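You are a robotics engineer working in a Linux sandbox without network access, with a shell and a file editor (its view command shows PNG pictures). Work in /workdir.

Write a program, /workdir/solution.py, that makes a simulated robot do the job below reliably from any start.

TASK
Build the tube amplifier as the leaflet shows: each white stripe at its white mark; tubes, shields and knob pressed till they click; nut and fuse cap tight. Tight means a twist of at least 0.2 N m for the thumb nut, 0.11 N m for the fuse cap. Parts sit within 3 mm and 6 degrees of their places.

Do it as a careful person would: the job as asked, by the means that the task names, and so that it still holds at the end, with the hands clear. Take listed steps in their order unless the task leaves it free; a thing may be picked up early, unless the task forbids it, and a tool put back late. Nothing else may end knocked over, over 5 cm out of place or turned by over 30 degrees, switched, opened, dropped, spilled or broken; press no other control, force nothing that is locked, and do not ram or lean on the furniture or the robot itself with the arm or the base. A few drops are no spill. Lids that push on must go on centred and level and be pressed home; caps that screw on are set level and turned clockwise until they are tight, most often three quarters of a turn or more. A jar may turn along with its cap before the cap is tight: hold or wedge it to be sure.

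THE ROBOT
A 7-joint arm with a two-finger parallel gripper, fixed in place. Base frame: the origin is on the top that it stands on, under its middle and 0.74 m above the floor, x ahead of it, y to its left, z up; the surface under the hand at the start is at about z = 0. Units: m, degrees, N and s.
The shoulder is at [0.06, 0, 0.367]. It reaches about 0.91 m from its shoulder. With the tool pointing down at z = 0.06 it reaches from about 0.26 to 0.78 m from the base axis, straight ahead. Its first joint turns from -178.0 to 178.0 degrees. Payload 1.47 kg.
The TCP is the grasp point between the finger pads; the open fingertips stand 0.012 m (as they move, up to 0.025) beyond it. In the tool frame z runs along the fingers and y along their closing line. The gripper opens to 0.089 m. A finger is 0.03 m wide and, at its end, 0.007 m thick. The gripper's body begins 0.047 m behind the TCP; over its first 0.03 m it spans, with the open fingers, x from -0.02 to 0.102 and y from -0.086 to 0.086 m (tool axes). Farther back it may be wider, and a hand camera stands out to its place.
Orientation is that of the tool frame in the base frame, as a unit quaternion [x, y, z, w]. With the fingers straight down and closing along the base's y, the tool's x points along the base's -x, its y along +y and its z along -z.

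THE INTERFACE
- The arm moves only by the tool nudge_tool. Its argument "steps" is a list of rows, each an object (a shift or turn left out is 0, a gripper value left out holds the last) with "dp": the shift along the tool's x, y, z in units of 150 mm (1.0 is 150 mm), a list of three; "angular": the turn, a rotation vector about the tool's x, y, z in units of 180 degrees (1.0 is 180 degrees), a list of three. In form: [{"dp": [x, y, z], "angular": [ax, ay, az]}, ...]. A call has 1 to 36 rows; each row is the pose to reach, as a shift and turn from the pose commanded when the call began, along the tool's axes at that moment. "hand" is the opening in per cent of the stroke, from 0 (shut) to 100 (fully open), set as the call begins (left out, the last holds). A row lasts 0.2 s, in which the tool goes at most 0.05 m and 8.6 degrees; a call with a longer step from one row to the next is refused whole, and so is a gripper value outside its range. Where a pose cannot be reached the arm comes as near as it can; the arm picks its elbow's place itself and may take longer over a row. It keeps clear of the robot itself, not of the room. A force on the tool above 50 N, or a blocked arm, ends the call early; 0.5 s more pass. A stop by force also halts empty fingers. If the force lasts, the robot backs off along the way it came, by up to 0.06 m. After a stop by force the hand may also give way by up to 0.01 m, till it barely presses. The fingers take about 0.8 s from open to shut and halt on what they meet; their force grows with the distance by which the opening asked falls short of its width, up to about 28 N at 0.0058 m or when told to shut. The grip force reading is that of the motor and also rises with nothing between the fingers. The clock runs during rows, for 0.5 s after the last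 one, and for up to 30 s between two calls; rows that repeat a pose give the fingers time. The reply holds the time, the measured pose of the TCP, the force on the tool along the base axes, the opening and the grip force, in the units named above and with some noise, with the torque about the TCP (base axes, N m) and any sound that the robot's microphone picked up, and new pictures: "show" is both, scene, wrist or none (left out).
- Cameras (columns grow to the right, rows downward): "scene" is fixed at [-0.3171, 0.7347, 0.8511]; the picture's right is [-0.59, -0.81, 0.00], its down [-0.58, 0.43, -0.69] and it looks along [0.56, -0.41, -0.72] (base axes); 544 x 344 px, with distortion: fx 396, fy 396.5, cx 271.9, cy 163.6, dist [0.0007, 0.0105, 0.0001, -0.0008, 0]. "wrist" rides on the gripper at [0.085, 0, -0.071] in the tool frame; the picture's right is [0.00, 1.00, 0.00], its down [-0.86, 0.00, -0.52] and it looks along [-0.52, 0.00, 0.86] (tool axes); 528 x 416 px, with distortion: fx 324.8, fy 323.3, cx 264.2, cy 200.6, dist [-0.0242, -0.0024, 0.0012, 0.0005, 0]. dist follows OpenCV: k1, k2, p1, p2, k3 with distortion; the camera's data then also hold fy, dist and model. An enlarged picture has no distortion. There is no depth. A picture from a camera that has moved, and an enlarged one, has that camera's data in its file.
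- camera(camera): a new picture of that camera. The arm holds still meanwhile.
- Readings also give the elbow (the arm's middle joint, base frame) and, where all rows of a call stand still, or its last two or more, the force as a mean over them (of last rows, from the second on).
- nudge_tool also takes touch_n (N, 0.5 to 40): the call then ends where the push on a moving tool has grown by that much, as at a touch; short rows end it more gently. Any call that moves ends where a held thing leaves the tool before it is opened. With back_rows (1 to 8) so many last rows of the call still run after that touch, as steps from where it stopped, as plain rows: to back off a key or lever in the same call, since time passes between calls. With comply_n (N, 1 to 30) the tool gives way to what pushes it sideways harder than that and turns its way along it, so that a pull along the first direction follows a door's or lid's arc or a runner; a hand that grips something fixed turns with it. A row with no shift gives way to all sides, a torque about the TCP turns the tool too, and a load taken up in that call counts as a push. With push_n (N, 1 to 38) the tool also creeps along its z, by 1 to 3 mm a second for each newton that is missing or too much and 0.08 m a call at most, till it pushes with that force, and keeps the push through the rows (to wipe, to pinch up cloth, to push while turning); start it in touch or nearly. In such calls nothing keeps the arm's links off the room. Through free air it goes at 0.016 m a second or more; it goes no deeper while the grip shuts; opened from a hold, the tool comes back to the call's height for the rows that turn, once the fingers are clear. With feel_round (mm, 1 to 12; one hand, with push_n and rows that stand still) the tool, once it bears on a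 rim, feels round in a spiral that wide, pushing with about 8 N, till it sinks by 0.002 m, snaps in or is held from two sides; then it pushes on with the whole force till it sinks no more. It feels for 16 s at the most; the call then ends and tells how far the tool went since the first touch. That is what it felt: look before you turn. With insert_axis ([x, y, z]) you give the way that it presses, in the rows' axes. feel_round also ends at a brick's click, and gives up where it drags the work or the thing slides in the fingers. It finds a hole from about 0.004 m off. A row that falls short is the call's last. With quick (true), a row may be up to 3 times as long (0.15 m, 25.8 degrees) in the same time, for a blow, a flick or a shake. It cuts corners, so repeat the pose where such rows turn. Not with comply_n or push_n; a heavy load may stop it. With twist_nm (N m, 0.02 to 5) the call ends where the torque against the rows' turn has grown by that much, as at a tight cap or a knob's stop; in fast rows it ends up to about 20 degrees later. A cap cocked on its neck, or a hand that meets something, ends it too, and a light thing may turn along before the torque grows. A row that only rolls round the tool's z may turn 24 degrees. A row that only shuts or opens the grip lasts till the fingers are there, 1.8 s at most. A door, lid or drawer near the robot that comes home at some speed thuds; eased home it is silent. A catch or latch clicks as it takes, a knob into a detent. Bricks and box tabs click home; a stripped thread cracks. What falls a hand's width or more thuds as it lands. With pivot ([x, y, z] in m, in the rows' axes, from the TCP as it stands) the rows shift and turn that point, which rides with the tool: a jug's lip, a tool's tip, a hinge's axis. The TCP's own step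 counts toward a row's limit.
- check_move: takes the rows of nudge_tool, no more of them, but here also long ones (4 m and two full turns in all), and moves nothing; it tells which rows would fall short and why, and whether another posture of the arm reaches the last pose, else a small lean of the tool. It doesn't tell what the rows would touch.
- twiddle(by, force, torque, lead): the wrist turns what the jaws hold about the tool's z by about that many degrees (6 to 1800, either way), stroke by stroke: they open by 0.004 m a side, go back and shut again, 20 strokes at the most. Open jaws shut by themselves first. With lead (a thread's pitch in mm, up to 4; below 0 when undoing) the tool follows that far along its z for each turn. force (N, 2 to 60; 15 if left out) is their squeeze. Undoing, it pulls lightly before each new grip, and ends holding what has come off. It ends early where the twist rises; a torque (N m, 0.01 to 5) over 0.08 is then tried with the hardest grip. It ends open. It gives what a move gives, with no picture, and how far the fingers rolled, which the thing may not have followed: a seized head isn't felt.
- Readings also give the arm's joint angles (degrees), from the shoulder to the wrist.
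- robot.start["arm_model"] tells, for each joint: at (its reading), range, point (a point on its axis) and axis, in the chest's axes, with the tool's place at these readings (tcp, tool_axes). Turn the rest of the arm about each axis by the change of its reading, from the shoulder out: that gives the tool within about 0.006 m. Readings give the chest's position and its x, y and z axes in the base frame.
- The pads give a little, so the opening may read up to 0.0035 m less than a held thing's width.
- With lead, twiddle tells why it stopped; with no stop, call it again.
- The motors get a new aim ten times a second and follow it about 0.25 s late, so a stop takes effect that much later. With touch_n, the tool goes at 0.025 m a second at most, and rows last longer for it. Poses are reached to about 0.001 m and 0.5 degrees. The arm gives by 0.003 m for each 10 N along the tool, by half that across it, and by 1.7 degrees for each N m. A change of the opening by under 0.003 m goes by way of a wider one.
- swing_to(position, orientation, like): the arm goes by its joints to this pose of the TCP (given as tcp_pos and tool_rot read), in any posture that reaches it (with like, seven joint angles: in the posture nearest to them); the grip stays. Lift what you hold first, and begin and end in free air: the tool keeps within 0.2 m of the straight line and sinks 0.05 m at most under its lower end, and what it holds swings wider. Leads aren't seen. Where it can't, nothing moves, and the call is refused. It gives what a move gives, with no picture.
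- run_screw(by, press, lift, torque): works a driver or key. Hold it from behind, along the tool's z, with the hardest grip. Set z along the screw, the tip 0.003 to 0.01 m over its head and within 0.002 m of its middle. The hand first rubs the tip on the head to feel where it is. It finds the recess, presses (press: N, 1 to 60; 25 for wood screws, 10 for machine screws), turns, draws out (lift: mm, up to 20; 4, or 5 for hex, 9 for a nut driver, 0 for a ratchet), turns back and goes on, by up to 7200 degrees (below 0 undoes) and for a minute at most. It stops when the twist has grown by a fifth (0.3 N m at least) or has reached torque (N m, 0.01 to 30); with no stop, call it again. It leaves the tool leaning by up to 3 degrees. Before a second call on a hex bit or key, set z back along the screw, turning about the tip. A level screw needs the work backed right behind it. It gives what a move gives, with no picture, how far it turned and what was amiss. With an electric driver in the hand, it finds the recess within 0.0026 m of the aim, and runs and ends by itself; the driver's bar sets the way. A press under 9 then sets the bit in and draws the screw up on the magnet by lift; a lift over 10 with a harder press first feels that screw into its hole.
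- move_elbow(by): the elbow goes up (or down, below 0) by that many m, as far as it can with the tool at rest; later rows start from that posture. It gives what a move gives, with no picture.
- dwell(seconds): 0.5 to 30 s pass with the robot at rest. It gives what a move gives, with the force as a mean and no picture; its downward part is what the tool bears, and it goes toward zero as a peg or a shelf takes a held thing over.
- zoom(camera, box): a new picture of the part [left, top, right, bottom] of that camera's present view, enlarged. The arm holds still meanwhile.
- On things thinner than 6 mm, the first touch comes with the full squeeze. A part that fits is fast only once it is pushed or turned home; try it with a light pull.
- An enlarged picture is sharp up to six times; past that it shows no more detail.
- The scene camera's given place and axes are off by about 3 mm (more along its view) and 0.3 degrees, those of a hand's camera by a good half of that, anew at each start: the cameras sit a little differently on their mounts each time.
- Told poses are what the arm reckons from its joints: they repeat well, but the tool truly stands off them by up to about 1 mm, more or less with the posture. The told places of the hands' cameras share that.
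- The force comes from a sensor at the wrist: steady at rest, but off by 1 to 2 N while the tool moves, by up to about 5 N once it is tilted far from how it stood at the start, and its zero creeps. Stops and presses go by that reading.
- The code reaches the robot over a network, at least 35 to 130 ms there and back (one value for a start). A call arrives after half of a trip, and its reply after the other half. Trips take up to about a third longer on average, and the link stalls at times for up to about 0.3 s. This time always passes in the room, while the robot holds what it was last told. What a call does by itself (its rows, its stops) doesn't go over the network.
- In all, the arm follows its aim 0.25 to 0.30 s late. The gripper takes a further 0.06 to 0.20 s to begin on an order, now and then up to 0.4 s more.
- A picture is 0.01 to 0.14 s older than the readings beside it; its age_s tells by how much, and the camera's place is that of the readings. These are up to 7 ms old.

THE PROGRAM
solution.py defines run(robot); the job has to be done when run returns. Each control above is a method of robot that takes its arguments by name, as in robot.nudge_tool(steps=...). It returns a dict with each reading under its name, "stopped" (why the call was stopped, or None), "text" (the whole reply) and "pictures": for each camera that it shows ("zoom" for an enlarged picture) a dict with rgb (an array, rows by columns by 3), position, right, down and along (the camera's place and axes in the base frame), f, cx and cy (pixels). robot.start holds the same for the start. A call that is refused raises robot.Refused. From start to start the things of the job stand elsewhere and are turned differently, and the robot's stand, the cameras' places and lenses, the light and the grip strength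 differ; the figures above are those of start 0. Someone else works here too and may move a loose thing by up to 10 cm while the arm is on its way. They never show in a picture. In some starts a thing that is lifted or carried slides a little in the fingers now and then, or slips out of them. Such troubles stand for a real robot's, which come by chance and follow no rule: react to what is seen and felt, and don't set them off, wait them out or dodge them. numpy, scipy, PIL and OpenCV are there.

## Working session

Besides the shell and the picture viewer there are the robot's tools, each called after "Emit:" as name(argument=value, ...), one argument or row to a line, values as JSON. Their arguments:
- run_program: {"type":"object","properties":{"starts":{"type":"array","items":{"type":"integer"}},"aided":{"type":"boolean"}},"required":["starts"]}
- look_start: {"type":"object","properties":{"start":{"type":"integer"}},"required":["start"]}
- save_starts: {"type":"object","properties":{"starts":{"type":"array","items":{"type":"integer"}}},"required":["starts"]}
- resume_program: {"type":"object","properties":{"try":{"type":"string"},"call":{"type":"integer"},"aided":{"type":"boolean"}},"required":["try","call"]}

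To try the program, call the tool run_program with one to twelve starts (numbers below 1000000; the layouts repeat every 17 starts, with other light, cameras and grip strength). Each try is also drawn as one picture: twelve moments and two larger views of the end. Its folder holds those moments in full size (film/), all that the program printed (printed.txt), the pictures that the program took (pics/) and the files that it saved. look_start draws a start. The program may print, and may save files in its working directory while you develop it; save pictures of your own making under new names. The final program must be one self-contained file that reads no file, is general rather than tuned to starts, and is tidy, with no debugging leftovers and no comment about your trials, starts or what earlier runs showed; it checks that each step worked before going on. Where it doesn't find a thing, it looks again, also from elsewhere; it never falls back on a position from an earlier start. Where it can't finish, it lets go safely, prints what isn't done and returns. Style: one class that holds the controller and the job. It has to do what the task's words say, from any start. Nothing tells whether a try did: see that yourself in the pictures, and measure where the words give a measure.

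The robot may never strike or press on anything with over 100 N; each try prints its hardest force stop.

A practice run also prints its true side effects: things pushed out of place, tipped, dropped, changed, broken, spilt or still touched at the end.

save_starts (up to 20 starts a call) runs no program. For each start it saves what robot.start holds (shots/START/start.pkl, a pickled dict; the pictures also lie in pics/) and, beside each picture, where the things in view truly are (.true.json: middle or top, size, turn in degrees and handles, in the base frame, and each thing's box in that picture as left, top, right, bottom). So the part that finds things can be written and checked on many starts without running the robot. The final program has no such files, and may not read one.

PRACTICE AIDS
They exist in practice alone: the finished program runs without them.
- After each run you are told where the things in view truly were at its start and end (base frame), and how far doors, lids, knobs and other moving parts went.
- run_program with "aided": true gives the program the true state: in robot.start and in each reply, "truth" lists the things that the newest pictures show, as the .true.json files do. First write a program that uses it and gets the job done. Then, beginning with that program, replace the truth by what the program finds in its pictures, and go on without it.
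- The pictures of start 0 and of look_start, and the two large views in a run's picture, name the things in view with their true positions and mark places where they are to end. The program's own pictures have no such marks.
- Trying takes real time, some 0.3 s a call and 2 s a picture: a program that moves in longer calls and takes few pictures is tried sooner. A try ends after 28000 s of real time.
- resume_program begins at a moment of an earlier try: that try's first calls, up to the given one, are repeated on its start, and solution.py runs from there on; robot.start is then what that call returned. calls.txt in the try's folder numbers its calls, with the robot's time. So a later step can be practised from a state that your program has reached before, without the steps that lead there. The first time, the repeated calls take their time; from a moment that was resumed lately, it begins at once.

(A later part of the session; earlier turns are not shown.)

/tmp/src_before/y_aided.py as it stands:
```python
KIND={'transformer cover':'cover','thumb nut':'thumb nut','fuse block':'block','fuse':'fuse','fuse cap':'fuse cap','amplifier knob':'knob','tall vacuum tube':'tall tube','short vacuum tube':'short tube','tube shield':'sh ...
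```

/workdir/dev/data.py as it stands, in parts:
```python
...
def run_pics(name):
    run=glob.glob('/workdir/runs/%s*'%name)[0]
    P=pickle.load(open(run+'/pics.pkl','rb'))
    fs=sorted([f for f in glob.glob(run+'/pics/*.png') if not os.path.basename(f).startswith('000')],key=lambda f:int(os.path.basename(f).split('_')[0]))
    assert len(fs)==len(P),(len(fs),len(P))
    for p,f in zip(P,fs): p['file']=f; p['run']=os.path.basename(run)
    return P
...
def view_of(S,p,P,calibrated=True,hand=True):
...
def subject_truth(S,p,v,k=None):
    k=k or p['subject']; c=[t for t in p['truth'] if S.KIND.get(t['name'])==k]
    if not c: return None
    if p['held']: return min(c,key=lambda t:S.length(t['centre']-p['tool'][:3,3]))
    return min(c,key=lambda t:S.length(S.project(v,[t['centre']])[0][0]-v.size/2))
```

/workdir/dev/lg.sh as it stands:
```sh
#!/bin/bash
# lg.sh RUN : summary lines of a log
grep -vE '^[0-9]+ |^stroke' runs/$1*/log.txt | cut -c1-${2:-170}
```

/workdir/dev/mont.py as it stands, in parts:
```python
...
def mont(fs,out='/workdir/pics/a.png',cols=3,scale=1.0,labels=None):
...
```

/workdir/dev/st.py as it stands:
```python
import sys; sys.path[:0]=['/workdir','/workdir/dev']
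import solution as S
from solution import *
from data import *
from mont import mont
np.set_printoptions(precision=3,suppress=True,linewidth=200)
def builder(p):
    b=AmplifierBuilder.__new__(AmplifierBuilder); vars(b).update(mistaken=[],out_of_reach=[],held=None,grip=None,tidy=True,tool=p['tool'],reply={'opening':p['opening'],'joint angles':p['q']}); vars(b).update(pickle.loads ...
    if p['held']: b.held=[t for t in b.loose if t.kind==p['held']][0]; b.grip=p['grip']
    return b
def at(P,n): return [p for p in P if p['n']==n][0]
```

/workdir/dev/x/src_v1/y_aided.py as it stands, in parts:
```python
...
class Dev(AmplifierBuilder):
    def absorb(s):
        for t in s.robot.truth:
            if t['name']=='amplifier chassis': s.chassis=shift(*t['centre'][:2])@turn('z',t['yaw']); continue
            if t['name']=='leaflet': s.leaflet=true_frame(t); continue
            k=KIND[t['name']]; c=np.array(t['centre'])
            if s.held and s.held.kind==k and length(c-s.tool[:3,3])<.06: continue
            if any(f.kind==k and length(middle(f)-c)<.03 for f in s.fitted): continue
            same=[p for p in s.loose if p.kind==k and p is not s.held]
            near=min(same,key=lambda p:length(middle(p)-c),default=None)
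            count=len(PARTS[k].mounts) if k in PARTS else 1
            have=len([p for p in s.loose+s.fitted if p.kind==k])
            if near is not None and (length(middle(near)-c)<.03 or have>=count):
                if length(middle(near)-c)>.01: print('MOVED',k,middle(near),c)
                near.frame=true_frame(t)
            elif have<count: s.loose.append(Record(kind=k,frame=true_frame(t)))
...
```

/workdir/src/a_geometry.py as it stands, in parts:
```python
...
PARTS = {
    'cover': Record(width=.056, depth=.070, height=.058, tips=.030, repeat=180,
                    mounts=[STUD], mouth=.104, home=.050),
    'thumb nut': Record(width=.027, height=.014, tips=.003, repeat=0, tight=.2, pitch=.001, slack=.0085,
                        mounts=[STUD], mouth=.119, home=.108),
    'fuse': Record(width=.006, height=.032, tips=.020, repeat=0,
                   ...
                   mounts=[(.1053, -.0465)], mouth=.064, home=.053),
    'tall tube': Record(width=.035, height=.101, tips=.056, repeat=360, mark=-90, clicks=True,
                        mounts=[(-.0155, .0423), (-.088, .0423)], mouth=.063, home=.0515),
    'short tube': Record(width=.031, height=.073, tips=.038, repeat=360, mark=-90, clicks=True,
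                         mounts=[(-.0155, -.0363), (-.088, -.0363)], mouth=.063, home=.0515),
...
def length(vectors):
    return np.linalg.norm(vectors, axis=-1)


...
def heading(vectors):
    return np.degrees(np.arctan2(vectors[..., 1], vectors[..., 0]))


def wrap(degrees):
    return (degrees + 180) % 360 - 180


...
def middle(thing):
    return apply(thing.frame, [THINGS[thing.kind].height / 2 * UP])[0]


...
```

```bash
cd /workdir && cat > dev/w42.py <<'E'
import sys; sys.path[:0]=['/workdir/dev']
from st import *
# truth yaw of marked parts along a run
for run in sys.argv[1:]:
    P=run_pics(run); print(run)
    for p in P:
        k=p['subject']
        if k not in('knob','tall tube','short tube') or 'sweep' in p['who']: continue
        b=builder(p); c=[t for t in p['truth'] if KIND.get(t['name'])==k]; ch=[t for t in p['truth'] if t['name']=='amplifier chassis']
        if not c: print(p['n'],p['who'],'-'); continue
        if p['held']: t=min(c,key=lambda t:length(t['centre']-p['tool'][:3,3])); mine=heading((p['tool']@p['grip'])[:3,0])
        else:
            v=view_of(S,p,P); t=subject_truth(S,p,v); o=min([x for x in b.loose+b.fitted if x.kind==k],key=lambda x:length(middle(x)-t['centre'])); mine=heading(o.frame[:3,0])
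        print(p['n'],p['who'][-28:],k,'truth',t['yaw'],t.get('tilt'),'mine-mark %.1f'%wrap(mine-PARTS[k].mark),'chassis',ch and ch[0]['yaw'],'%.1f'%heading(b.chassis[:3,0]))
E
python3 dev/w42.py 031_start137 | head -90; dev/lg.sh 031_start137 150 | grep -B8 "===== knob"
```

```text
031_start137
285 locate/inspect/measure knob truth -129.0 0 mine-mark -90.0 chassis -139.0 -139.3
288 locate/inspect/measure knob truth -129.0 0 mine-mark -90.0 chassis -139.0 -139.3
293 take/check_place knob truth -129.0 0 mine-mark -130.2 chassis -139.0 -139.3
303 mount/check_grip knob truth -138.0 1 mine-mark -139.2 chassis -139.0 -139.3
304 mount knob truth -138.0 1 mine-mark -140.0 chassis -139.0 -139.3
312 mount/is_seated knob truth -128.0 0 mine-mark -139.3 chassis -139.0 -139.3
313 mount/is_seated knob truth -128.0 0 mine-mark -139.3 chassis -139.0 -139.3
317 mount/is_seated knob truth -128.0 0 mine-mark -139.3 chassis -139.0 -139.3
318 mount/is_seated knob truth -128.0 0 mine-mark -139.3 chassis -139.0 -139.3
322 mount/is_seated knob truth -128.0 0 mine-mark -139.3 chassis -139.0 -139.3
323 mount/is_seated knob truth -128.0 0 mine-mark -139.3 chassis -139.0 -139.3
327 locate/inspect/measure tall tube truth 52.0 90 mine-mark 51.7 chassis -139.0 -139.3
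330 locate/inspect/measure tall tube truth 52.0 90 mine-mark 51.7 chassis -139.0 -139.3
336 set_aside/take/check_place tall tube truth 52.0 90 mine-mark 51.6 chassis -139.0 -139.3
345 et_aside/put_down/check_grip tall tube truth -44.0 0 mine-mark -59.9 chassis -139.0 -139.3
354 locate/inspect/measure tall tube truth -45.0 0 mine-mark -60.0 chassis -139.0 -139.3
357 locate/inspect/measure tall tube truth -45.0 0 mine-mark -60.0 chassis -139.0 -139.3
360 locate/inspect/measure tall tube truth -45.0 0 mine-mark -60.0 chassis -139.0 -139.3
363 locate/inspect/measure tall tube truth -45.0 0 mine-mark -60.0 chassis -139.0 -139.3
366 locate/inspect/measure tall tube truth -45.0 0 mine-mark -60.0 chassis -139.0 -139.3
371 take/check_place tall tube truth -45.0 0 mine-mark -43.4 chassis -139.0 -139.3
380 mount/check_grip tall tube truth -140.0 0 mine-mark -138.9 chassis -139.0 -139.3
381 mount tall tube truth -140.0 0 mine-mark -138.9 chassis -139.0 -139.3
391 mount/is_seated tall tube truth -140.0 0 mine-mark -139.3 chassis -139.0 -139.3
392 mount/is_seated tall tube truth -140.0 0 mine-mark -139.3 chassis -139.0 -139.3
396 locate/inspect/measure tall tube truth 43.0 90 mine-mark 43.2 chassis -139.0 -139.3
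400 locate/inspect/measure tall tube truth 43.0 90 mine-mark 43.2 chassis -139.0 -139.3
406 set_aside/take/check_place tall tube truth 43.0 90 mine-mark 42.6 chassis -139.0 -139.3
415 et_aside/put_down/check_grip tall tube truth -45.0 2 mine-mark -60.0 chassis -139.0 -139.3
424 locate/inspect/measure tall tube truth -45.0 0 mine-mark -60.0 chassis -139.0 -139.3
427 locate/inspect/measure tall tube truth -45.0 0 mine-mark -60.0 chassis -139.0 -139.3
430 locate/inspect/measure tall tube truth -45.0 0 mine-mark -60.0 chassis -139.0 -139.3
433 locate/inspect/measure tall tube truth -45.0 0 mine-mark -60.0 chassis -139.0 -139.3
436 locate/inspect/measure tall tube truth -45.0 0 mine-mark -60.0 chassis -139.0 -139.3
441 take/check_place tall tube truth -45.0 0 mine-mark -45.0 chassis -139.0 -139.3
450 mount/check_grip tall tube truth -146.0 1 mine-mark -139.2 chassis -139.0 -139.3
451 mount tall tube truth -146.0 1 mine-mark -139.2 chassis -139.0 -139.3
461 mount/check_grip tall tube truth -148.0 0 mine-mark -139.2 chassis -138.0 -139.4
462 mount tall tube truth -148.0 0 mine-mark -139.2 chassis -138.0 -139.4
473 put_back/put_down/check_grip tall tube truth -54.0 2 mine-mark -45.1 chassis -138.0 -138.3
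485 put_back/put_down/check_grip tall tube truth -53.0 1 mine-mark -45.0 chassis -138.0 -138.3
495 recover/chassis_views tall tube truth -139.0 0 mine-mark -138.3 chassis -138.0 -138.3
496 recover/chassis_views tall tube truth -139.0 0 mine-mark -138.3 chassis -138.0 -138.3
499 recover/chassis_views tall tube truth -139.0 0 mine-mark -138.3 chassis -138.0 -138.3
500 recover/chassis_views tall tube truth -139.0 0 mine-mark -138.3 chassis -138.0 -138.3
504 recover/chassis_views tall tube truth -139.0 0 mine-mark -138.3 chassis -138.0 -138.3
505 recover/chassis_views tall tube truth -139.0 0 mine-mark -138.3 chassis -138.0 -138.3
528 locate/inspect/measure tall tube truth 170.0 92 mine-mark -45.0 chassis -138.0 -138.4
531 locate/inspect/measure tall tube truth 170.0 92 mine-mark -45.0 chassis -138.0 -138.4
546 locate/inspect/measure tall tube truth 170.0 92 mine-mark -9.5 chassis -138.0 -138.4
550 locate/inspect/measure tall tube truth 170.0 92 mine-mark -9.5 chassis -138.0 -138.4
556 set_aside/take/check_place tall tube truth 170.0 92 mine-mark -9.8 chassis -138.0 -138.4
566 et_aside/put_down/check_grip tall tube truth -111.0 3 mine-mark 40.4 chassis -138.0 -138.4
577 locate/inspect/measure tall tube truth -112.0 0 mine-mark 39.6 chassis -138.0 -138.4
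580 locate/inspect/measure tall tube truth -112.0 0 mine-mark 39.6 chassis -138.0 -138.4
583 locate/inspect/measure tall tube truth -112.0 0 mine-mark 39.6 chassis -138.0 -138.4
586 locate/inspect/measure tall tube truth -112.0 0 mine-mark 39.6 chassis -138.0 -138.4
589 locate/inspect/measure tall tube truth -112.0 0 mine-mark 39.6 chassis -138.0 -138.4
594 take/check_place tall tube truth -112.0 0 mine-mark -109.4 chassis -138.0 -138.4
602 mount/check_grip tall tube truth -141.0 0 mine-mark -138.6 chassis -138.0 -138.4
603 mount tall tube truth -141.0 0 mine-mark -138.6 chassis -138.0 -138.4
613 mount/is_seated tall tube truth -141.0 0 mine-mark -138.7 chassis -138.0 -138.7
614 mount/is_seated tall tube truth -141.0 0 mine-mark -138.5 chassis -138.0 -138.5
616 locate/inspect/measure short tube truth -111.0 0 mine-mark 90.0 chassis -138.0 -138.5
619 locate/inspect/measure short tube truth -111.0 0 mine-mark 90.0 chassis -138.0 -138.5
624 take/check_place short tube truth -111.0 0 mine-mark -110.5 chassis -138.0 -138.5
634 mount/check_grip short tube truth -138.0 1 mine-mark -138.8 chassis -138.0 -138.5
635 mount short tube truth -138.0 1 mine-mark -138.8 chassis -138.0 -138.5
645 mount/is_seated short tube truth -137.0 0 mine-mark -138.3 chassis -138.0 -138.3
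646 mount/is_seated short tube truth -137.0 0 mine-mark -138.7 chassis -138.0 -138.7
650 locate/inspect/measure short tube truth -155.0 0 mine-mark 90.0 chassis -138.0 -138.7
653 locate/inspect/measure short tube truth -155.0 0 mine-mark 90.0 chassis -138.0 -138.7
658 take/check_place short tube truth -155.0 0 mine-mark -155.7 chassis -138.0 -138.7
667 mount/check_grip short tube truth -134.0 2 mine-mark -138.7 chassis -138.0 -138.7
668 mount short tube truth -134.0 2 mine-mark -127.0 chassis -138.0 -138.7
677 mount/is_seated short tube truth -146.0 0 mine-mark -138.7 chassis -138.0 -138.7
678 mount/is_seated short tube truth -146.0 0 mine-mark -138.7 chassis -138.0 -138.7
681 mount/is_seated short tube truth -146.0 0 mine-mark -138.7 chassis -138.0 -138.7
682 mount/is_seated short tube truth -146.0 0 mine-mark -138.7 chassis -138.0 -138.7
check_chassis 0.34 [-0.3  0.1] -0.18
height fuse cap 6.6 False [-0.5  0.5]
tight True [0.08, 0.06, 0.16]
check_chassis 0.55 [-0.1 -0.1] -0.04
sits_well edges 0.40
is_seated fuse cap True
measure knob [0.5882 0.5714] like 0.83 moved [-0.6  1.   0. ] axis [0. 0. 1.]
measure stripe -40.2 1.39
===== knob [ 0.1931 -0.2324 -0.    ] upright
```

```bash
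cd /workdir && sed -n '/^303 /,/^313 /p' runs/031_start137/log.txt | cut -c1-250; sed -n '/^450 /,/^461 /p' runs/031_start137/log.txt | cut -c1-330; python3 dev/w42.py 031_start140 | grep -E "mount"; python3 - <<'E'
import sys; sys.path[:0]=['/workdir/dev']
from st import *
P=run_pics('031_start137')
mont([at(P,n)['file'] for n in (303,304,313,318,323,450,667,668,678)],cols=3,scale=.75)
E
```

```text
303 mount/check_grip zoom
check_grip knob [0. 0. 0.] [-0. -0. -0.]
check_grip stripe -0.8 0.53
304 mount camera
check_chassis 0.13 [58.4 -4.1] 10.57
305 require_reach/can_follow/ask check ['every row is in reach']
306 mount/insert 2  t472 p 220.0 -49.1 113.1 F 0.5 -0.6 -0.6 Mz -0.02 o31.5 q -15 -17 0 176 -4 37 -3 
307 mount/insert 1  t473 p 221.6 -49.4 102.4 F 0.6 -0.6 -0.4 Mz -0.02 o31.5 q -15 -13 0 175 -4 33 -3 
308 mount/insert 10 {'touch_n': 4} t476 p 222.8 -49.2 85.7 F 2.2 -0.4 -1.6 Mz 0.01 o30.8 q -16 -6 0 175 -5 28 -3 ['heard: snap', 'stopped in row 10: the force on the tool changed by as much ']
height knob 0.5 True [-1.1  1.1]
309 mount/let_go/fingers 1 {'hand': 48.09} t477 p 221.5 -48.9 86.4 F 0.7 -0.5 -0.2 Mz -0.02 o42.4 q -16 -7 0 175 -5 28 -3 
310 mount/let_go 4  t479 p 220.8 -48.5 155.8 F 0.4 -0.5 -0.5 Mz -0.02 o42.4 q -14 -30 0 174 -3 52 -4 
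311 is_seated/look_at/travel 2 {'hand': 78.65} t480 p 252.6 -59.8 174.5 F 0.4 -0.6 -0.3 Mz -0.02 o70.5 q -16 -16 -2 160 0 60 -2 
312 mount/is_seated camera
check_chassis 0.27 [-0.6 -0.1] 0.56
313 mount/is_seated zoom
450 mount/check_grip zoom
check_grip tall tube [0.  0.  0.5] [ 0.  0. -0.]
check_grip stripe 0.0 0.00
451 mount camera
check_chassis 0.49 [-0.4  0.5] -0.07
452 require_reach/can_follow/ask check ['every row is in reach']
453 mount/insert 2  t670 p 422.3 10.0 159.9 F 0.1 -0.5 -0.9 Mz -0.01 o34.8 q 2 -2 0 151 0 31 11 
454 mount/insert 1  t671 p 421.9 10.3 150.9 F -0.2 -0.3 -0.7 Mz 0.0 o34.8 q 2 0 0 151 1 29 10 
455 mount/insert 11 {'touch_n': 4} t672 p 422.0 10.2 147.0 F -2.1 0.5 -2.2 Mz -0.07 o34.8 q 2 1 0 151 0 28 11 ['heard: snap', 'stopped in row 4: the force on the tool changed by as much a']
height tall tube 14.7 True [-0.5 -0.4]
456 mount/insert 3 {'push_n': 8, 'feel_round': 3} t690 p 419.2 11.9 144.6 F 0.3 -0.4 5.4 Mz -0.17 o34.8 q 2 0 0 153 -4 26 12 ['the tool went since the first touch: [-0.0027, 0.0018, -0.0022]']
height tall tube 12.3 True [ 1.3 -0.6]
457 mount/insert 3 {'push_n': 12, 'feel_round': 3} t698 p 419.4 13.0 144.2 F 3.3 -1.5 -2.6 Mz 0.12 o34.8 q 2 0 0 153 -3 26 8 ['the tool went since the first touch: [-0.0003, 0.001, -0.0006]', 'stopped in row 3: it sank and bears again, or is held from t']
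height tall tube 11.9 True [-0.1 -2.3]
458 mount/insert 3 {'push_n': 16, 'feel_round': 3} t708 p 418.7 14.1 143.4 F 0.2 -0.2 -0.5 Mz -0.03 o34.8 q 2 1 0 152 -1 27 9 ['the tool went since the first touch: [-0.0009, 0.001, -0.0007]', 'stopped in row 3: it sank and bears again, or is held from t']
height tall tube 11.1 True [-0.1 -5. ]
tall tube: it does not go in
459 recover/rise 4  t709 p 418.5 14.6 220.3 F 0.1 -0.6 -1.3 Mz 0.0 o34.8 q 2 -12 0 149 0 43 9 ['heard: pop']
460 mount/travel 1  t710 p 421.9 8.8 204.0 F 0.3 -0.5 -0.8 Mz -0.01 o34.8 q 1 -9 0 149 0 40 11 
461 mount/check_grip zoom
449 mount/check_grip knob truth -89.0 0 mine-mark -87.7 chassis -88.0 -87.3
450 mount knob truth -89.0 0 mine-mark -87.7 chassis -88.0 -87.3
459 mount/is_seated knob truth -89.0 0 mine-mark -87.3 chassis -88.0 -87.3
460 mount/is_seated knob truth -89.0 0 mine-mark -87.3 chassis -88.0 -87.3
491 mount/check_grip tall tube truth -81.0 0 mine-mark -87.3 chassis -88.0 -87.3
492 mount tall tube truth -81.0 0 mine-mark -87.3 chassis -88.0 -87.3
501 mount/is_seated tall tube truth -81.0 0 mine-mark -87.6 chassis -88.0 -87.6
502 mount/is_seated tall tube truth -81.0 0 mine-mark -87.9 chassis -88.0 -87.9
522 mount/check_grip tall tube truth -89.0 0 mine-mark -87.9 chassis -88.0 -87.9
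523 mount tall tube truth -89.0 0 mine-mark -87.9 chassis -88.0 -87.9
532 mount/is_seated tall tube truth -88.0 0 mine-mark -87.7 chassis -88.0 -87.7
533 mount/is_seated tall tube truth -88.0 0 mine-mark -87.8 chassis -88.0 -87.8
555 mount/check_grip short tube truth -85.0 6 mine-mark -87.5 chassis -88.0 -87.8
556 mount short tube truth -85.0 6 mine-mark -87.6 chassis -88.0 -87.8
566 mount/is_seated short tube truth -85.0 0 mine-mark -87.5 chassis -88.0 -87.5
567 mount/is_seated short tube truth -85.0 0 mine-mark -87.8 chassis -88.0 -87.8
607 mount/check_grip short tube truth -89.0 0 mine-mark -87.8 chassis -88.0 -87.8
608 mount short tube truth -89.0 0 mine-mark -87.8 chassis -88.0 -87.8
618 mount/is_seated short tube truth -89.0 0 mine-mark -87.5 chassis -88.0 -87.5
619 mount/is_seated short tube truth -89.0 0 mine-mark -87.6 chassis -88.0 -87.6
```

View /workdir/pics/a.png

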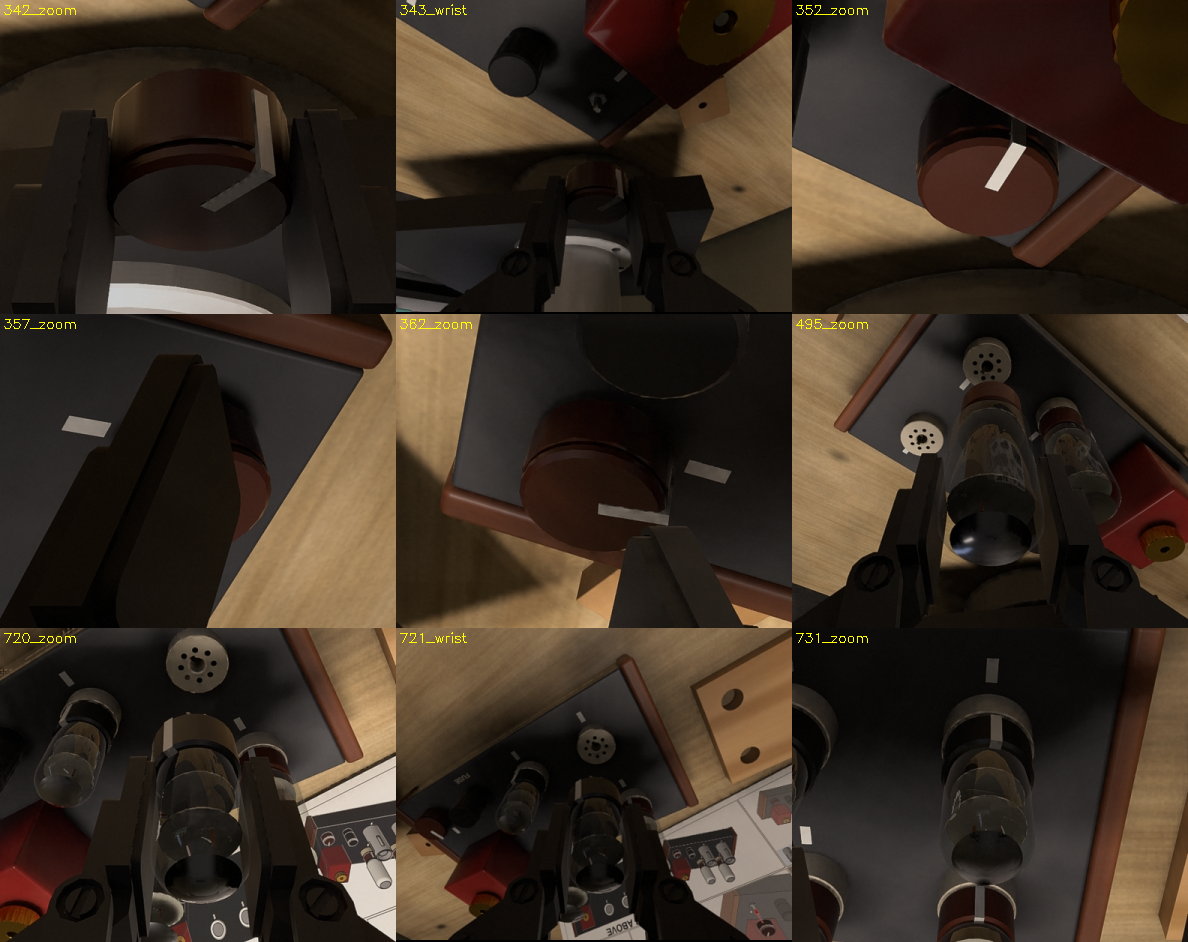

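```bash
cd /workdir; wc -l src/*.py; cat src/c_builder.py | sed -n 1,520p
```

```text
   412 src/a_geometry.py
   605 src/b_vision.py
   955 src/c_builder.py
     2 src/y_aided.py
    24 src/y_collect.py
    32 src/y_dev.py
    48 src/y_drops.py
    19 src/y_exp.py
    40 src/y_stress.py
    43 src/z_log.py
  2180 total


# ---------------------------------------------------------------- the controller and the job

class AmplifierBuilder:
    """Holds what is known of the table, drives the arm and works through the leaflet."""

    def __init__(self, robot):
        self.robot, self.troubles = robot, (RuntimeError, robot.Refused)
        self.chassis = self.table = self.leaflet = None
        self.loose, self.fitted, self.mistaken, self.out_of_reach = [], [], [], []
        self.held = self.plan = self.grip = None
        self.surveyed, self.clicked, self.tidy = False, False, True
        self.read(robot.start)
        picture = robot.start['pictures']['wrist']
        self.camera, self.wood = inverse(self.tool) @ told_frame(picture), WOOD
        self.lens = make_view(picture, self.camera, WOOD)

    # ------------------------------------------------------------ the arm

    def read(self, reply):
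        self.reply = reply
        self.tool = shift(*reply['tcp_pos'])
        self.tool[:3, :3] = Rotation.from_quat(reply['tool_rot']).as_matrix()
        self.clicked |= any(text.startswith('heard') and 'snap' in text
                            for text in reply['text'].splitlines())
        if self.held and reply['opening'] < .3 * PARTS[self.held.kind].width:
            self.forget(self.held)
            self.held, self.tidy = None, False
            raise RuntimeError('it slipped out of the fingers')

    @staticmethod
    def rows(origin, frames):
        return [{'dp': (step[:3, 3] / .15).tolist(),
                 'angular': (rotation_vector(step) / np.pi).tolist()}
                for step in inverse(origin) @ frames]

    @staticmethod
    def pace(path, stride, angle):
        """Frames along the path that lie at most a stride and an angle apart."""
        steps = inverse(path[:-1]) @ path[1:]
        effort = np.maximum(length(steps[:, :3, 3]) / stride,
                            np.degrees(length(rotation_vector(steps))) / angle) + 1e-9
        total = np.r_[0, np.cumsum(effort)]
        places = np.interp(np.linspace(0, total[-1], int(total[-1]) + 2)[1:], total,
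                           np.arange(len(path)))
        index = np.minimum(places.astype(int), len(steps) - 1)
        share = (places - index)[:, None]
        return (path[index] @ shift(*(share * steps[index, :3, 3]).T)
                @ spin(share * rotation_vector(steps[index])))

    def follow(self, path, stride=.04, angle=8, **options):
        """Move along a path that begins at the tool. Returns why it stopped, or None."""
        frames, origin = self.pace(np.asarray(path), stride, angle), path[0]
        for batch in np.array_split(frames, (len(frames) + 35) // 36):
            self.read(self.robot.nudge_tool(steps=self.rows(origin, batch), **options))
            origin = batch[-1]
            if self.reply['stopped']:
                return self.reply['stopped']
        return None

    def move(self, goal, stride=.03, **options):
        return self.follow([self.tool, goal], stride, **options)

    def fingers(self, opening):
        if opening > 0:
            self.held = None
        self.read(self.robot.nudge_tool(steps=[{}], hand=percent(opening)))

    def rise(self, height=.22):
        """Draw the hand straight up toward this height, as far as the pole by the elbow allows."""
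        lifts = np.linspace(.02, max(height - self.tool[2, 3], .02), 12)
        path = moved(self.tool, lifts[:, None] * UP)
        free = np.cumprod(pole_gap(*arm_posture(path)[1]) > .02).sum()
        self.move(path[max(free - 1, 0)], .02)

    def ask(self, frames):
        """What the arm says about going through these frames from where it is."""
        try:
            return self.robot.check_move(steps=self.rows(self.tool, frames))['text']
        except self.robot.Refused:
            return ''

    def can_follow(self, path):
        frames = self.pace(np.array([self.tool, *path]), .02, 8)
        chosen = np.linspace(0, len(frames) - 1, min(len(frames), 36)).round().astype(int)
        return 'would fall short' not in self.ask(frames[chosen])

    def has_posture(self, tool):
        answer = self.ask(tool[None])
        return 'would fall short' not in answer or 'another posture of the arm reaches' in answer

    def require_reach(self, tool):
        if not self.can_follow([tool]):
            self.out_of_reach.append(tool)
            raise RuntimeError('the arm does not reach there')

    def swing(self, tool, joints):
        """Go by the joints, which also brings the elbow back up. Returns False if refused."""
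        try:
            self.read(self.robot.swing_to(
                position=tool[:3, 3].tolist(), like=joints.tolist(),
                orientation=Rotation.from_matrix(tool[:3, :3]).as_quat().tolist()))
        except self.robot.Refused:
            return False
        if self.reply['stopped']:
            raise RuntimeError('the arm met something')
        return True

    def route(self, start, goal, spheres, carried=None):
        """The safest short way: up, a swing of the joints, and down. None where there is none."""
        solids = self.surroundings(carried, margin=.035)
        for _ in range(5):
            ends = risk(np.array([start, goal]), spheres, solids, 12).max()
            if np.isfinite(ends):
                break
            spheres = spheres - [0, 0, 0, .005]
        ends = min(ends, 40)
        best = Record(cost=np.inf)
        for rise, pull, level in itertools.product((0, .04, .08, .13, .2), (0, .5, 1), (1, 0)):
            effort = 5 * rise + .6 * pull + .1 * (1 - level)
            if effort >= best.cost:
                continue
            tops = []
            for end in (start, goal):
                outward = (end[:3, 3] - SHOULDER) * [1, 1, 0]
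                lift = rise + level * (max(start[2, 3], goal[2, 3]) - end[2, 3])
                tops.append(moved(end, lift * UP + pull * (.38 * unit(outward) - outward)))
            joints = np.linspace(*map(joints_for, tops), 41)
            across = np.array([tops[0], *forward(joints[1:-1]), tops[1]])
            path = np.vstack([line(start, tops[0], 10), across, line(tops[1], goal, 10)])
            away = length(path[:, :3, 3] - start[:3, 3]) > .02
            away |= length(path[:, :3, 0] - start[:3, 0]) > .2
            wide = np.abs(joints[0] - joints[-1]).max() > 30
            cost = (effort + 2 * (wide and joints[:, 3].max() > 164)
                    + max(risk(path, spheres, solids, 12)[away].max(initial=0) - ends, 0))
            if cost < best.cost:
                best = Record(cost=cost, across=across, joints=joints, wide=wide)
        return best if np.isfinite(best.cost) else None

    def travel(self, goal, opening=None):
        """Go to a frame in free air, with the fingers set to `opening` on the way."""
        spheres = self.spheres() if opening is None else np.vstack([self.spheres(),
                                                                    hand_spheres(opening)])
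        way = self.route(self.tool, goal, spheres, self.held)
        if way is None:
            raise RuntimeError('the way is not free')
        options = {} if opening is None else {'hand': percent(opening)}
        rest = list(way.across)
        if way.wide or abs(self.reply['joint angles'][2]) > 20:
            if options or apart(self.tool, rest[0]) > .005:
                self.move(rest[0], .04, **options)
                options = {}
            chord = line(rest[0], rest[-1], 41)
            direct = length((way.across - chord)[:, :3, 3]).max() < .15
            for stage in (40, 20, 40) if direct else (20, 40):
                if rest and self.swing(way.across[stage], way.joints[stage]):
                    rest = list(way.across[stage + 1:])
        if rest or apart(self.tool, goal) > .005:
            self.follow([self.tool, *rest, goal], **options)
        if apart(self.tool, goal) > .015:
            self.out_of_reach.append(goal)
            raise RuntimeError('the arm did not get there')

    # ------------------------------------------------------------ the surroundings

    def surroundings(self, *without, margin=0.):
        """Everything that the arm has to keep clear of, by at least `margin` if it can."""
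        solids = STAND + [solid_of(thing) for thing in self.loose + self.fitted
                          if not any(thing is other for other in without)]
        solids += [prism(self.table, *TABLE, -.1, 0, margin=.002),
                   prism(self.table @ shift(x=TABLE[0] / 2 + .51), 1, 3, -1, 2, margin=.025),
                   prism(self.table @ shift(y=TABLE[1] / 2 + .51), 3, 1, -1, 2, margin=.025)]
        solids += chassis_solids(self.chassis) + mount_solids(self.chassis)
        if self.leaflet is not None:
            card = self.leaflet @ shift(y=-.094) @ turn('x', -28)
            solids += [prism(card @ shift(y=.01), .42, .02, 0, .3, margin=.02),
                       prism(self.leaflet, .42, .19, 0, .004, margin=.004)]
        return [changed(solid, margin=max(solid.margin, margin)) for solid in solids]

    def covers(self, point):
        """The solids that can hide a thing whose middle is at this point."""
        return [solid for solid in self.surroundings() if distance(point[None], solid)[0] > 0]

    def spheres(self):
        """The hand as it is now, with what it holds."""
        if self.held:
            return laden_spheres(PARTS[self.held.kind], self.grip)
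        return hand_spheres(self.reply['opening'])

    # ------------------------------------------------------------ looking

    def picture(self, point=None, size=None):
        """The hand camera's view: whole, or enlarged to show `size` round a point."""
        if point is None:
            picture = self.robot.camera(camera='wrist')['pictures']['wrist']
        else:
            lens = self.lens
            pixel, depth = project(lens, apply(inverse(self.tool), [point]))
            half = lens.size / 2 * np.clip(size / depth * lens.focal[0] / lens.size[1], 1 / 6, .99)
            centre = np.clip(pixel[0], half + .1, lens.size - half - .1)
            box = np.r_[centre - half, centre + half].tolist()
            picture = self.robot.zoom(camera='wrist', box=box)['pictures']['zoom']
        view = make_view(picture, self.tool @ self.camera, self.wood)
        if not self.held:
            mask_hand(view, self.tool, self.reply['opening'])
        return view

    def scene_picture(self):
        picture = self.robot.camera(camera='scene')['pictures']['scene']
        return make_view(picture, told_frame(picture), WOOD)

    def close_up(self, part):
        """An enlarged view of the part, without what other things hide."""
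        spec = PARTS[part.kind]
        view = self.picture(middle(part), .7 * np.hypot(spec.height, span(spec)) + .045)
        return mask_solids(view, self.covers(middle(part)))

    def look_at(self, point, reach, slants=(22, 32), side=None, spread=40):
        """Bring the hand camera to a free place from which it sees the point.

        The camera stands `reach` away, toward the heading `side` where one is given.
        """
        yaw, slant, lean = map(np.ravel, np.meshgrid(np.arange(0, 360, 15.), slants,
                                                     (-36, -24, -12, 0, 12, 25, 40)))
        outward = turn('z', heading(point - SHOULDER))
        tools = outward @ turn('y', -lean) @ inverse(outward) @ turn('z', yaw) @ turn('x', 180)
        eyes = point + reach * (turn('z', yaw) @ turn('y', slant))[:, :3, 2]
        tools = moved(tools, eyes - (tools @ self.camera)[:, :3, 3])
        seen = apply(inverse(tools @ self.camera), [point])[:, 0]
        off_axis = np.degrees(np.arccos(unit(seen)[:, 2]))
        cost = risk(tools, hand_spheres(LOOKING), self.surroundings(margin=.03))
        cost += (off_axis / 20) ** 2 + (lean / 40) ** 2
        cost += np.degrees(length(rotation_vector(inverse(self.tool) @ tools))) / 120
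        cost[(off_axis > 26) | (seen[:, 1] > .3 * seen[:, 2]) | (elbow_behind(tools) > .09)] = np.inf
        if side is not None:
            cost += 3 * (wrap(yaw - side) / spread) ** 2
        covers, attempts = self.covers(point), 0
        for index in np.argsort(cost)[:min(np.isfinite(cost).sum(), 60)]:
            if blocked(point[None], eyes[index], covers)[0] or self.is_banned(tools[index]):
                continue
            try:
                self.travel(tools[index], LOOKING)
                return True
            except RuntimeError:
                attempts += 1
                if attempts == 4:
                    break
        return False

    def sweep(self, places, reach):
        """Views from above that together show each of the places twice, as far as that can be."""
        cells = np.unique(np.round(places / .04), axis=0) * .04 + .02 * UP
        gaps, views, wanted = length(cells[:, None] - cells), [], np.full(len(cells), 2.)
        while wanted.sum() > .04 * len(cells) and len(views) < min(3 + len(cells) / 20, 14):
            worth = (gaps < .4 * reach) @ wanted / (1 + length(cells - self.tool[:3, 3]))
            aim = np.argmax(worth * (wanted > 0))
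            side = None if wanted[aim] > 1 else heading(self.tool[:3, 0]) + 90
            if self.look_at(cells[aim], reach, (8, 16, 24, 36), side, 120):
                views.append(self.picture())
                wanted -= sees(mask_solids(views[-1], self.surroundings()), cells)
            wanted = np.maximum(wanted - .5 * (gaps[aim] < .07), 0)
        return views

    # ------------------------------------------------------------ finding things

    def survey(self):
        """Find the chassis, the table and the leaflet, true up the hand camera, and take stock."""
        views = [self.scene_picture()]
        self.rise(.4)
        self.chassis, score = find_chassis(views)
        if score < .4:
            self.chassis, score = find_chassis([self.scene_picture(), self.picture()])
        home = turn('z', heading(self.chassis[:3, 3] - SHOULDER)) @ shift(.36, 0, .4)
        home = moved(home @ turn('x', 180), SHOULDER * [1, 1, 0])
        if not self.swing(home, joints_for(home)):
            self.move(home)
        views += [self.scene_picture(), self.picture()]
        self.chassis, score = follow_chassis(self.chassis, SHAPES['chassis'], views[2:])
        if score < .4:
            self.chassis, score = find_chassis(views[1:])
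        self.table = find_table(views, self.chassis)
        self.wood = wood_colour(views[2], self.table)
        self.leaflet, _ = find_leaflet(views[1:], self.table)
        close = self.chassis_views()
        places = self.resting_places()
        robot = apply(inverse(self.table), [SHOULDER])[0]
        ahead = apply(inverse(self.table), places)[:, 1] > robot[1] - .08
        places = places[ahead & (places[:, 2] < .005)]
        views = self.sweep(places, .36)
        correction, self.chassis = camera_correction(close + views, self.chassis)
        self.camera = self.camera @ correction
        views = [changed(view, frame=view.frame @ correction, into=inverse(view.frame @ correction))
                 for view in views]
        self.take_stock(views, places, .65)

    def chassis_views(self):
        """Close views of the deck from three sides."""
        spot, views = apply(self.chassis, [(-.05, 0, .063)])[0], []
        for side in (-110, 0, 110):
            if self.look_at(spot, .21, (25,), heading(spot - SHOULDER) + side):
                views += [self.picture(spot, .16), self.picture()]
        return views

    def check_chassis(self, views):
        """Note where the views show the chassis. Returns how far that lies from where it was."""
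        solids = STAND + chassis_solids(self.chassis)[1:] + [solid_of(part) for part in self.fitted]
        if self.held:
            solids.append(solid_of(changed(self.held, frame=self.tool @ self.grip)))
        form = chassis_shape([part.mount for part in self.fitted])
        before = self.chassis
        frame, score = follow_chassis(before, form, [mask_solids(view, solids) for view in views])
        if score > .45:
            for part in self.fitted:
                part.frame = frame @ inverse(before) @ part.frame
            self.chassis = frame
        return apart(before, self.chassis)

    def resting_places(self, centre=SHOULDER, radius=.8):
        """A fine grid of the places round a centre on which something can lie within reach."""
        x, y = np.meshgrid(*(np.arange(-size / 2 + .012, size / 2 - .01, .004) for size in TABLE))
        places = apply(self.table, np.c_[x.ravel(), y.ravel(), 0 * x.ravel()])
        places = places[(length((places - centre)[:, :2]) < radius)
                        & (length((places - SHOULDER)[:, :2]) < .8)
                        & (distance(places + .08 * UP, UNDER_STAND) > 0)]
        x, y, _ = np.abs(apply(inverse(self.leaflet) , places) - [0, .2, 0]).T
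        places = places[(x > .21) | (y > .29)]
        racks = [solid_of(thing) for thing in self.loose if thing.kind in RACKS]
        for solid in racks + chassis_solids(self.chassis)[:1]:
            places[distance(places + .005 * UP, solid) < 0, 2] = 2 * solid.half[2]
        return places

    def missing(self):
        """The kinds of which not all things are known."""
        known = [thing.kind for thing in self.loose + self.fitted]
        return [kind for kind, spec in THINGS.items()
                if known.count(kind) < (len(spec.mounts) if kind in PARTS else 1)]

    def forget(self, thing):
        self.loose = [other for other in self.loose if other is not thing]

    def holes(self, kind):
        """The places in the known racks where a part of this kind can stand."""
        return np.array([apply(rack.frame, [(*hole, spec.floor)])[0] for name, spec in RACKS.items()
                         for rack in self.loose if rack.kind == name and kind in spec.kinds
                         for hole in spec.holes]).reshape(-1, 3)

    def has_room(self, thing):
        """Whether the thing can be there without running into what is known already."""
        spec = THINGS[thing.kind]
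        core = apply(thing.frame, np.outer([.5, .7, .85] if is_upright(thing.frame) else
                                           [.2, .4, .6, .8], spec.height * UP))
        room = min(distance(core, solid).min() for solid in self.surroundings())
        return room > min(spec.width, spec.height) / 4

    def take_stock(self, views, places, least):
        """Add the missing things that the views show with at least this likeness."""
        def worth(thing):
            doubted = sum(other.kind == thing.kind and apart(other.frame, thing.frame) < .008
                          for other in self.mistaken)
            return likeness(thing) - .2 * doubted

        for group in (RACKS, PARTS):
            masked, found = [mask_solids(view, self.surroundings()) for view in views], []
            for kind in [kind for kind in self.missing() if kind in group]:
                for pose in poses_of(kind, self.tidy):
                    found += [changed(thing, fallen=not self.tidy)
                              for thing in detect(kind, pose, places, masked, 8)]
                if len(self.holes(kind)):
                    found += detect(kind, 'standing', self.holes(kind), masked, 4)
            for thing in sorted(found, key=worth, reverse=True):
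                if thing.kind in self.missing() and worth(thing) > least and self.has_room(thing):
                    self.loose.append(thing)
            del masked

    def search(self, centre):
        """Look round a place, and ever farther from it, until all things are known again."""
        for radius, reach, least in ((.13, .28, .75), (.3, .33, .7), (1.5, .36, .58)):
            self.tidy &= radius < 1
            places = self.resting_places(centre, radius)
            views = self.sweep(places, reach) if len(places) else []
            for thing in self.loose:
                masked = [mask_solids(view, self.surroundings(thing)) for view in views]
                top = middle(thing) + THINGS[thing.kind].height / 3 * UP
                if (length((top - centre)[:2]) < radius and any(sees(view, [top])[0] for view in masked)
                        and likeness(settle(thing, masked)) < .7):
                    self.forget(thing)
            if views:
                self.take_stock(views, self.resting_places(centre, radius + .03), least)
            if not self.missing():
                return

    def measure(self, part):
        """Find the part's frame from several sides. Returns whether it is there."""
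        views, side = [], None
        for _ in range(5):
            tube = 'tube' in part.kind and is_upright(part.frame)
            slants = (35, 45) if tube or part.fallen and part.kind == 'cover' else (22, 32)
            if self.look_at(middle(part), .22 if tube else .19, slants, side):
                views.append(self.close_up(part))
            side = heading(self.tool[:3, 0]) + (120 if part.fallen else 130)
            if len(views) < (3 if part.fallen else 2):
                continue
            fit = find_pose(part, views) if part.fallen else settle(part, views)
            if likeness(fit) < .5:
                return False
            part.frame = fit.frame
            if not (hasattr(PARTS[part.kind], 'mark') and is_upright(part.frame)):
                return True
            yaw, contrast = find_stripe(part, views)
            if contrast > .45:
                part.frame = part.frame @ turn('z', yaw)
                return True
        return False

    def doubt(self, part):
        """The part is not where it seemed to be."""
        self.forget(part)
        self.mistaken.append(part)

    def inspect(self, part):
        """Measure the part from close by. Where it is not there, search and return False."""
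        if self.measure(part):
            return True
        self.doubt(part)
        self.search(middle(part))
        return False

    def locate(self, kind):
        """A loose part of this kind, measured from close by. None where no search finds one."""
        def priority(part):
            deck = chassis_solids(self.chassis)[0]
            return distance(middle(part)[None] * [1, 1, 0], deck)[0] < .02, is_upright(part.frame)

        searches = 2
        for _ in range(8):
            parts = [thing for thing in self.loose if thing.kind == kind]
            if parts and self.inspect(part := max(parts, key=priority)):
                return part
            if not parts and searches:
                searches -= 1
                self.search(self.tool[:3, 3])
        return None

    def check_place(self, part):
        """From over the part: note where it is, and return whether it has stayed there."""
        fit = settle(part, [self.close_up(part)])
        if fit.scores[0] < .15 or apart(fit.frame, part.frame) > .005:
            return False
        part.frame = fit.frame
        return True

    def check_grip(self):
        """Note how the held part sits between the pads."""
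        part, spec = self.held, PARTS[self.held.kind]
        view = self.picture(apply(self.tool @ self.grip, [spec.height / 2 * UP])[0],
                            .8 * spec.height + .04)
        self.grip = find_grip(part.kind, self.tool, self.grip, view)
        if hasattr(spec, 'mark'):
            yaw, contrast = find_stripe(changed(part, frame=self.tool @ self.grip), [view])
            if contrast > .5 and abs(yaw) < 25:
                self.grip = self.grip @ turn('z', yaw)

    def is_seated(self, part):
        """Whether the mounted part is seen in its place, from one side or another."""
        front = heading(-self.chassis[:3, 1])
        for side in (front if 'tube' in part.kind else None, front + 70, front - 70, front + 180):
            if self.look_at(middle(part), .2, (25, 35, 45), side):
                self.check_chassis([self.picture()])
                if sits_well(part, self.close_up(part)):
                    return True
        return False

    # ------------------------------------------------------------ planning grasps

    def is_banned(self, tool):
        return any(length(moved(tool, (other - tool)[2, 3] * UP)[:3] - other[:3]).max() < .25
                   and length((tool - other)[:2, 3]) < .02 for other in self.out_of_reach)

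    def taking_costs(self, part, solids):
        spec = PARTS[part.kind]
        yaws, grasps, costs = grasp_options(spec, part.frame, part.floor)
        return yaws, grasps, station_risk(part.frame @ grasps, spec, solids, costs=costs)

    def plans(self, part, targets, mounting, sequels):
        """Ways to take the part to one of the target frames, the best first.

        `sequels` tells what it costs to go on from each of the targets.
        """
        spec, solids = PARTS[part.kind], self.surroundings(part)
        yaws, grasps, taking = self.taking_costs(part, solids)
        first = taking.argmin(0)
        grasps = turn('z', yaws[:, None] - yaws[first]) @ grasps[first, np.arange(len(first))]
        if abs(part.frame[2, 2]) < .7 or not mounting and is_upright(targets[0]):
            taking = np.where(yaws[:, None] == yaws[first], taking, np.inf)
        tools, hand = targets[0] @ grasps, hand_spheres(spec.width + PLAY)
        useful = (tools[..., 2, 2] < .02) & (np.abs(tools[..., 2, 1]) < .3)
        useful &= (apply(tools, hand[:, :3])[..., 2] - hand[:, 3]).min(-1) > .002
        order = np.argsort(np.where(useful.any(0), taking.min(0), np.inf))
        styles = order[np.unique(grasps[0, order, 2, :3].round(2) + 2, True, axis=0)[1]]
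        grasps, taking, useful = grasps[:, styles], taking[:, styles], useful[:, styles]
        repeat = spec.repeat if mounting else 0
        rise = spec.mouth - spec.home + .06 if mounting else HOVER
        useful &= np.isfinite(taking if repeat == 360 else taking.min(0))
        placing = np.array([station_risk(target @ grasps, spec, solids, rise, np.where(useful, 0, np.inf))
                            + sequel for target, sequel in zip(targets, sequels)])
        if mounting and hasattr(spec, 'tight'):
            placing += stroke_cost(placing[0])
        fits = (yaws[:, None] - yaws) % (repeat or 10) == 0
        costs = np.where(fits[..., None], taking[:, None] + placing[:, None], np.inf)
        while np.isfinite(costs.min()):
            which, first, second, style = np.unravel_index(costs.argmin(), costs.shape)
            yield Record(grasp=grasps[first, style], rise=rise, cost=costs.min(), mounting=mounting,
                         turn=turn('z', yaws[second] - yaws[first]), target=targets[which])
            alike = [np.abs(wrap(yaws - yaws[index])) < 25 for index in (first, second)]
            costs[which, alike[0][:, None] & alike[1], style] = np.inf

    def choose(self, part, targets, limit=np.inf, mounting=False, sequels=itertools.repeat(0)):
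        """The best plan that the arm can follow from where it is, or None."""
        spec = PARTS[part.kind]
```

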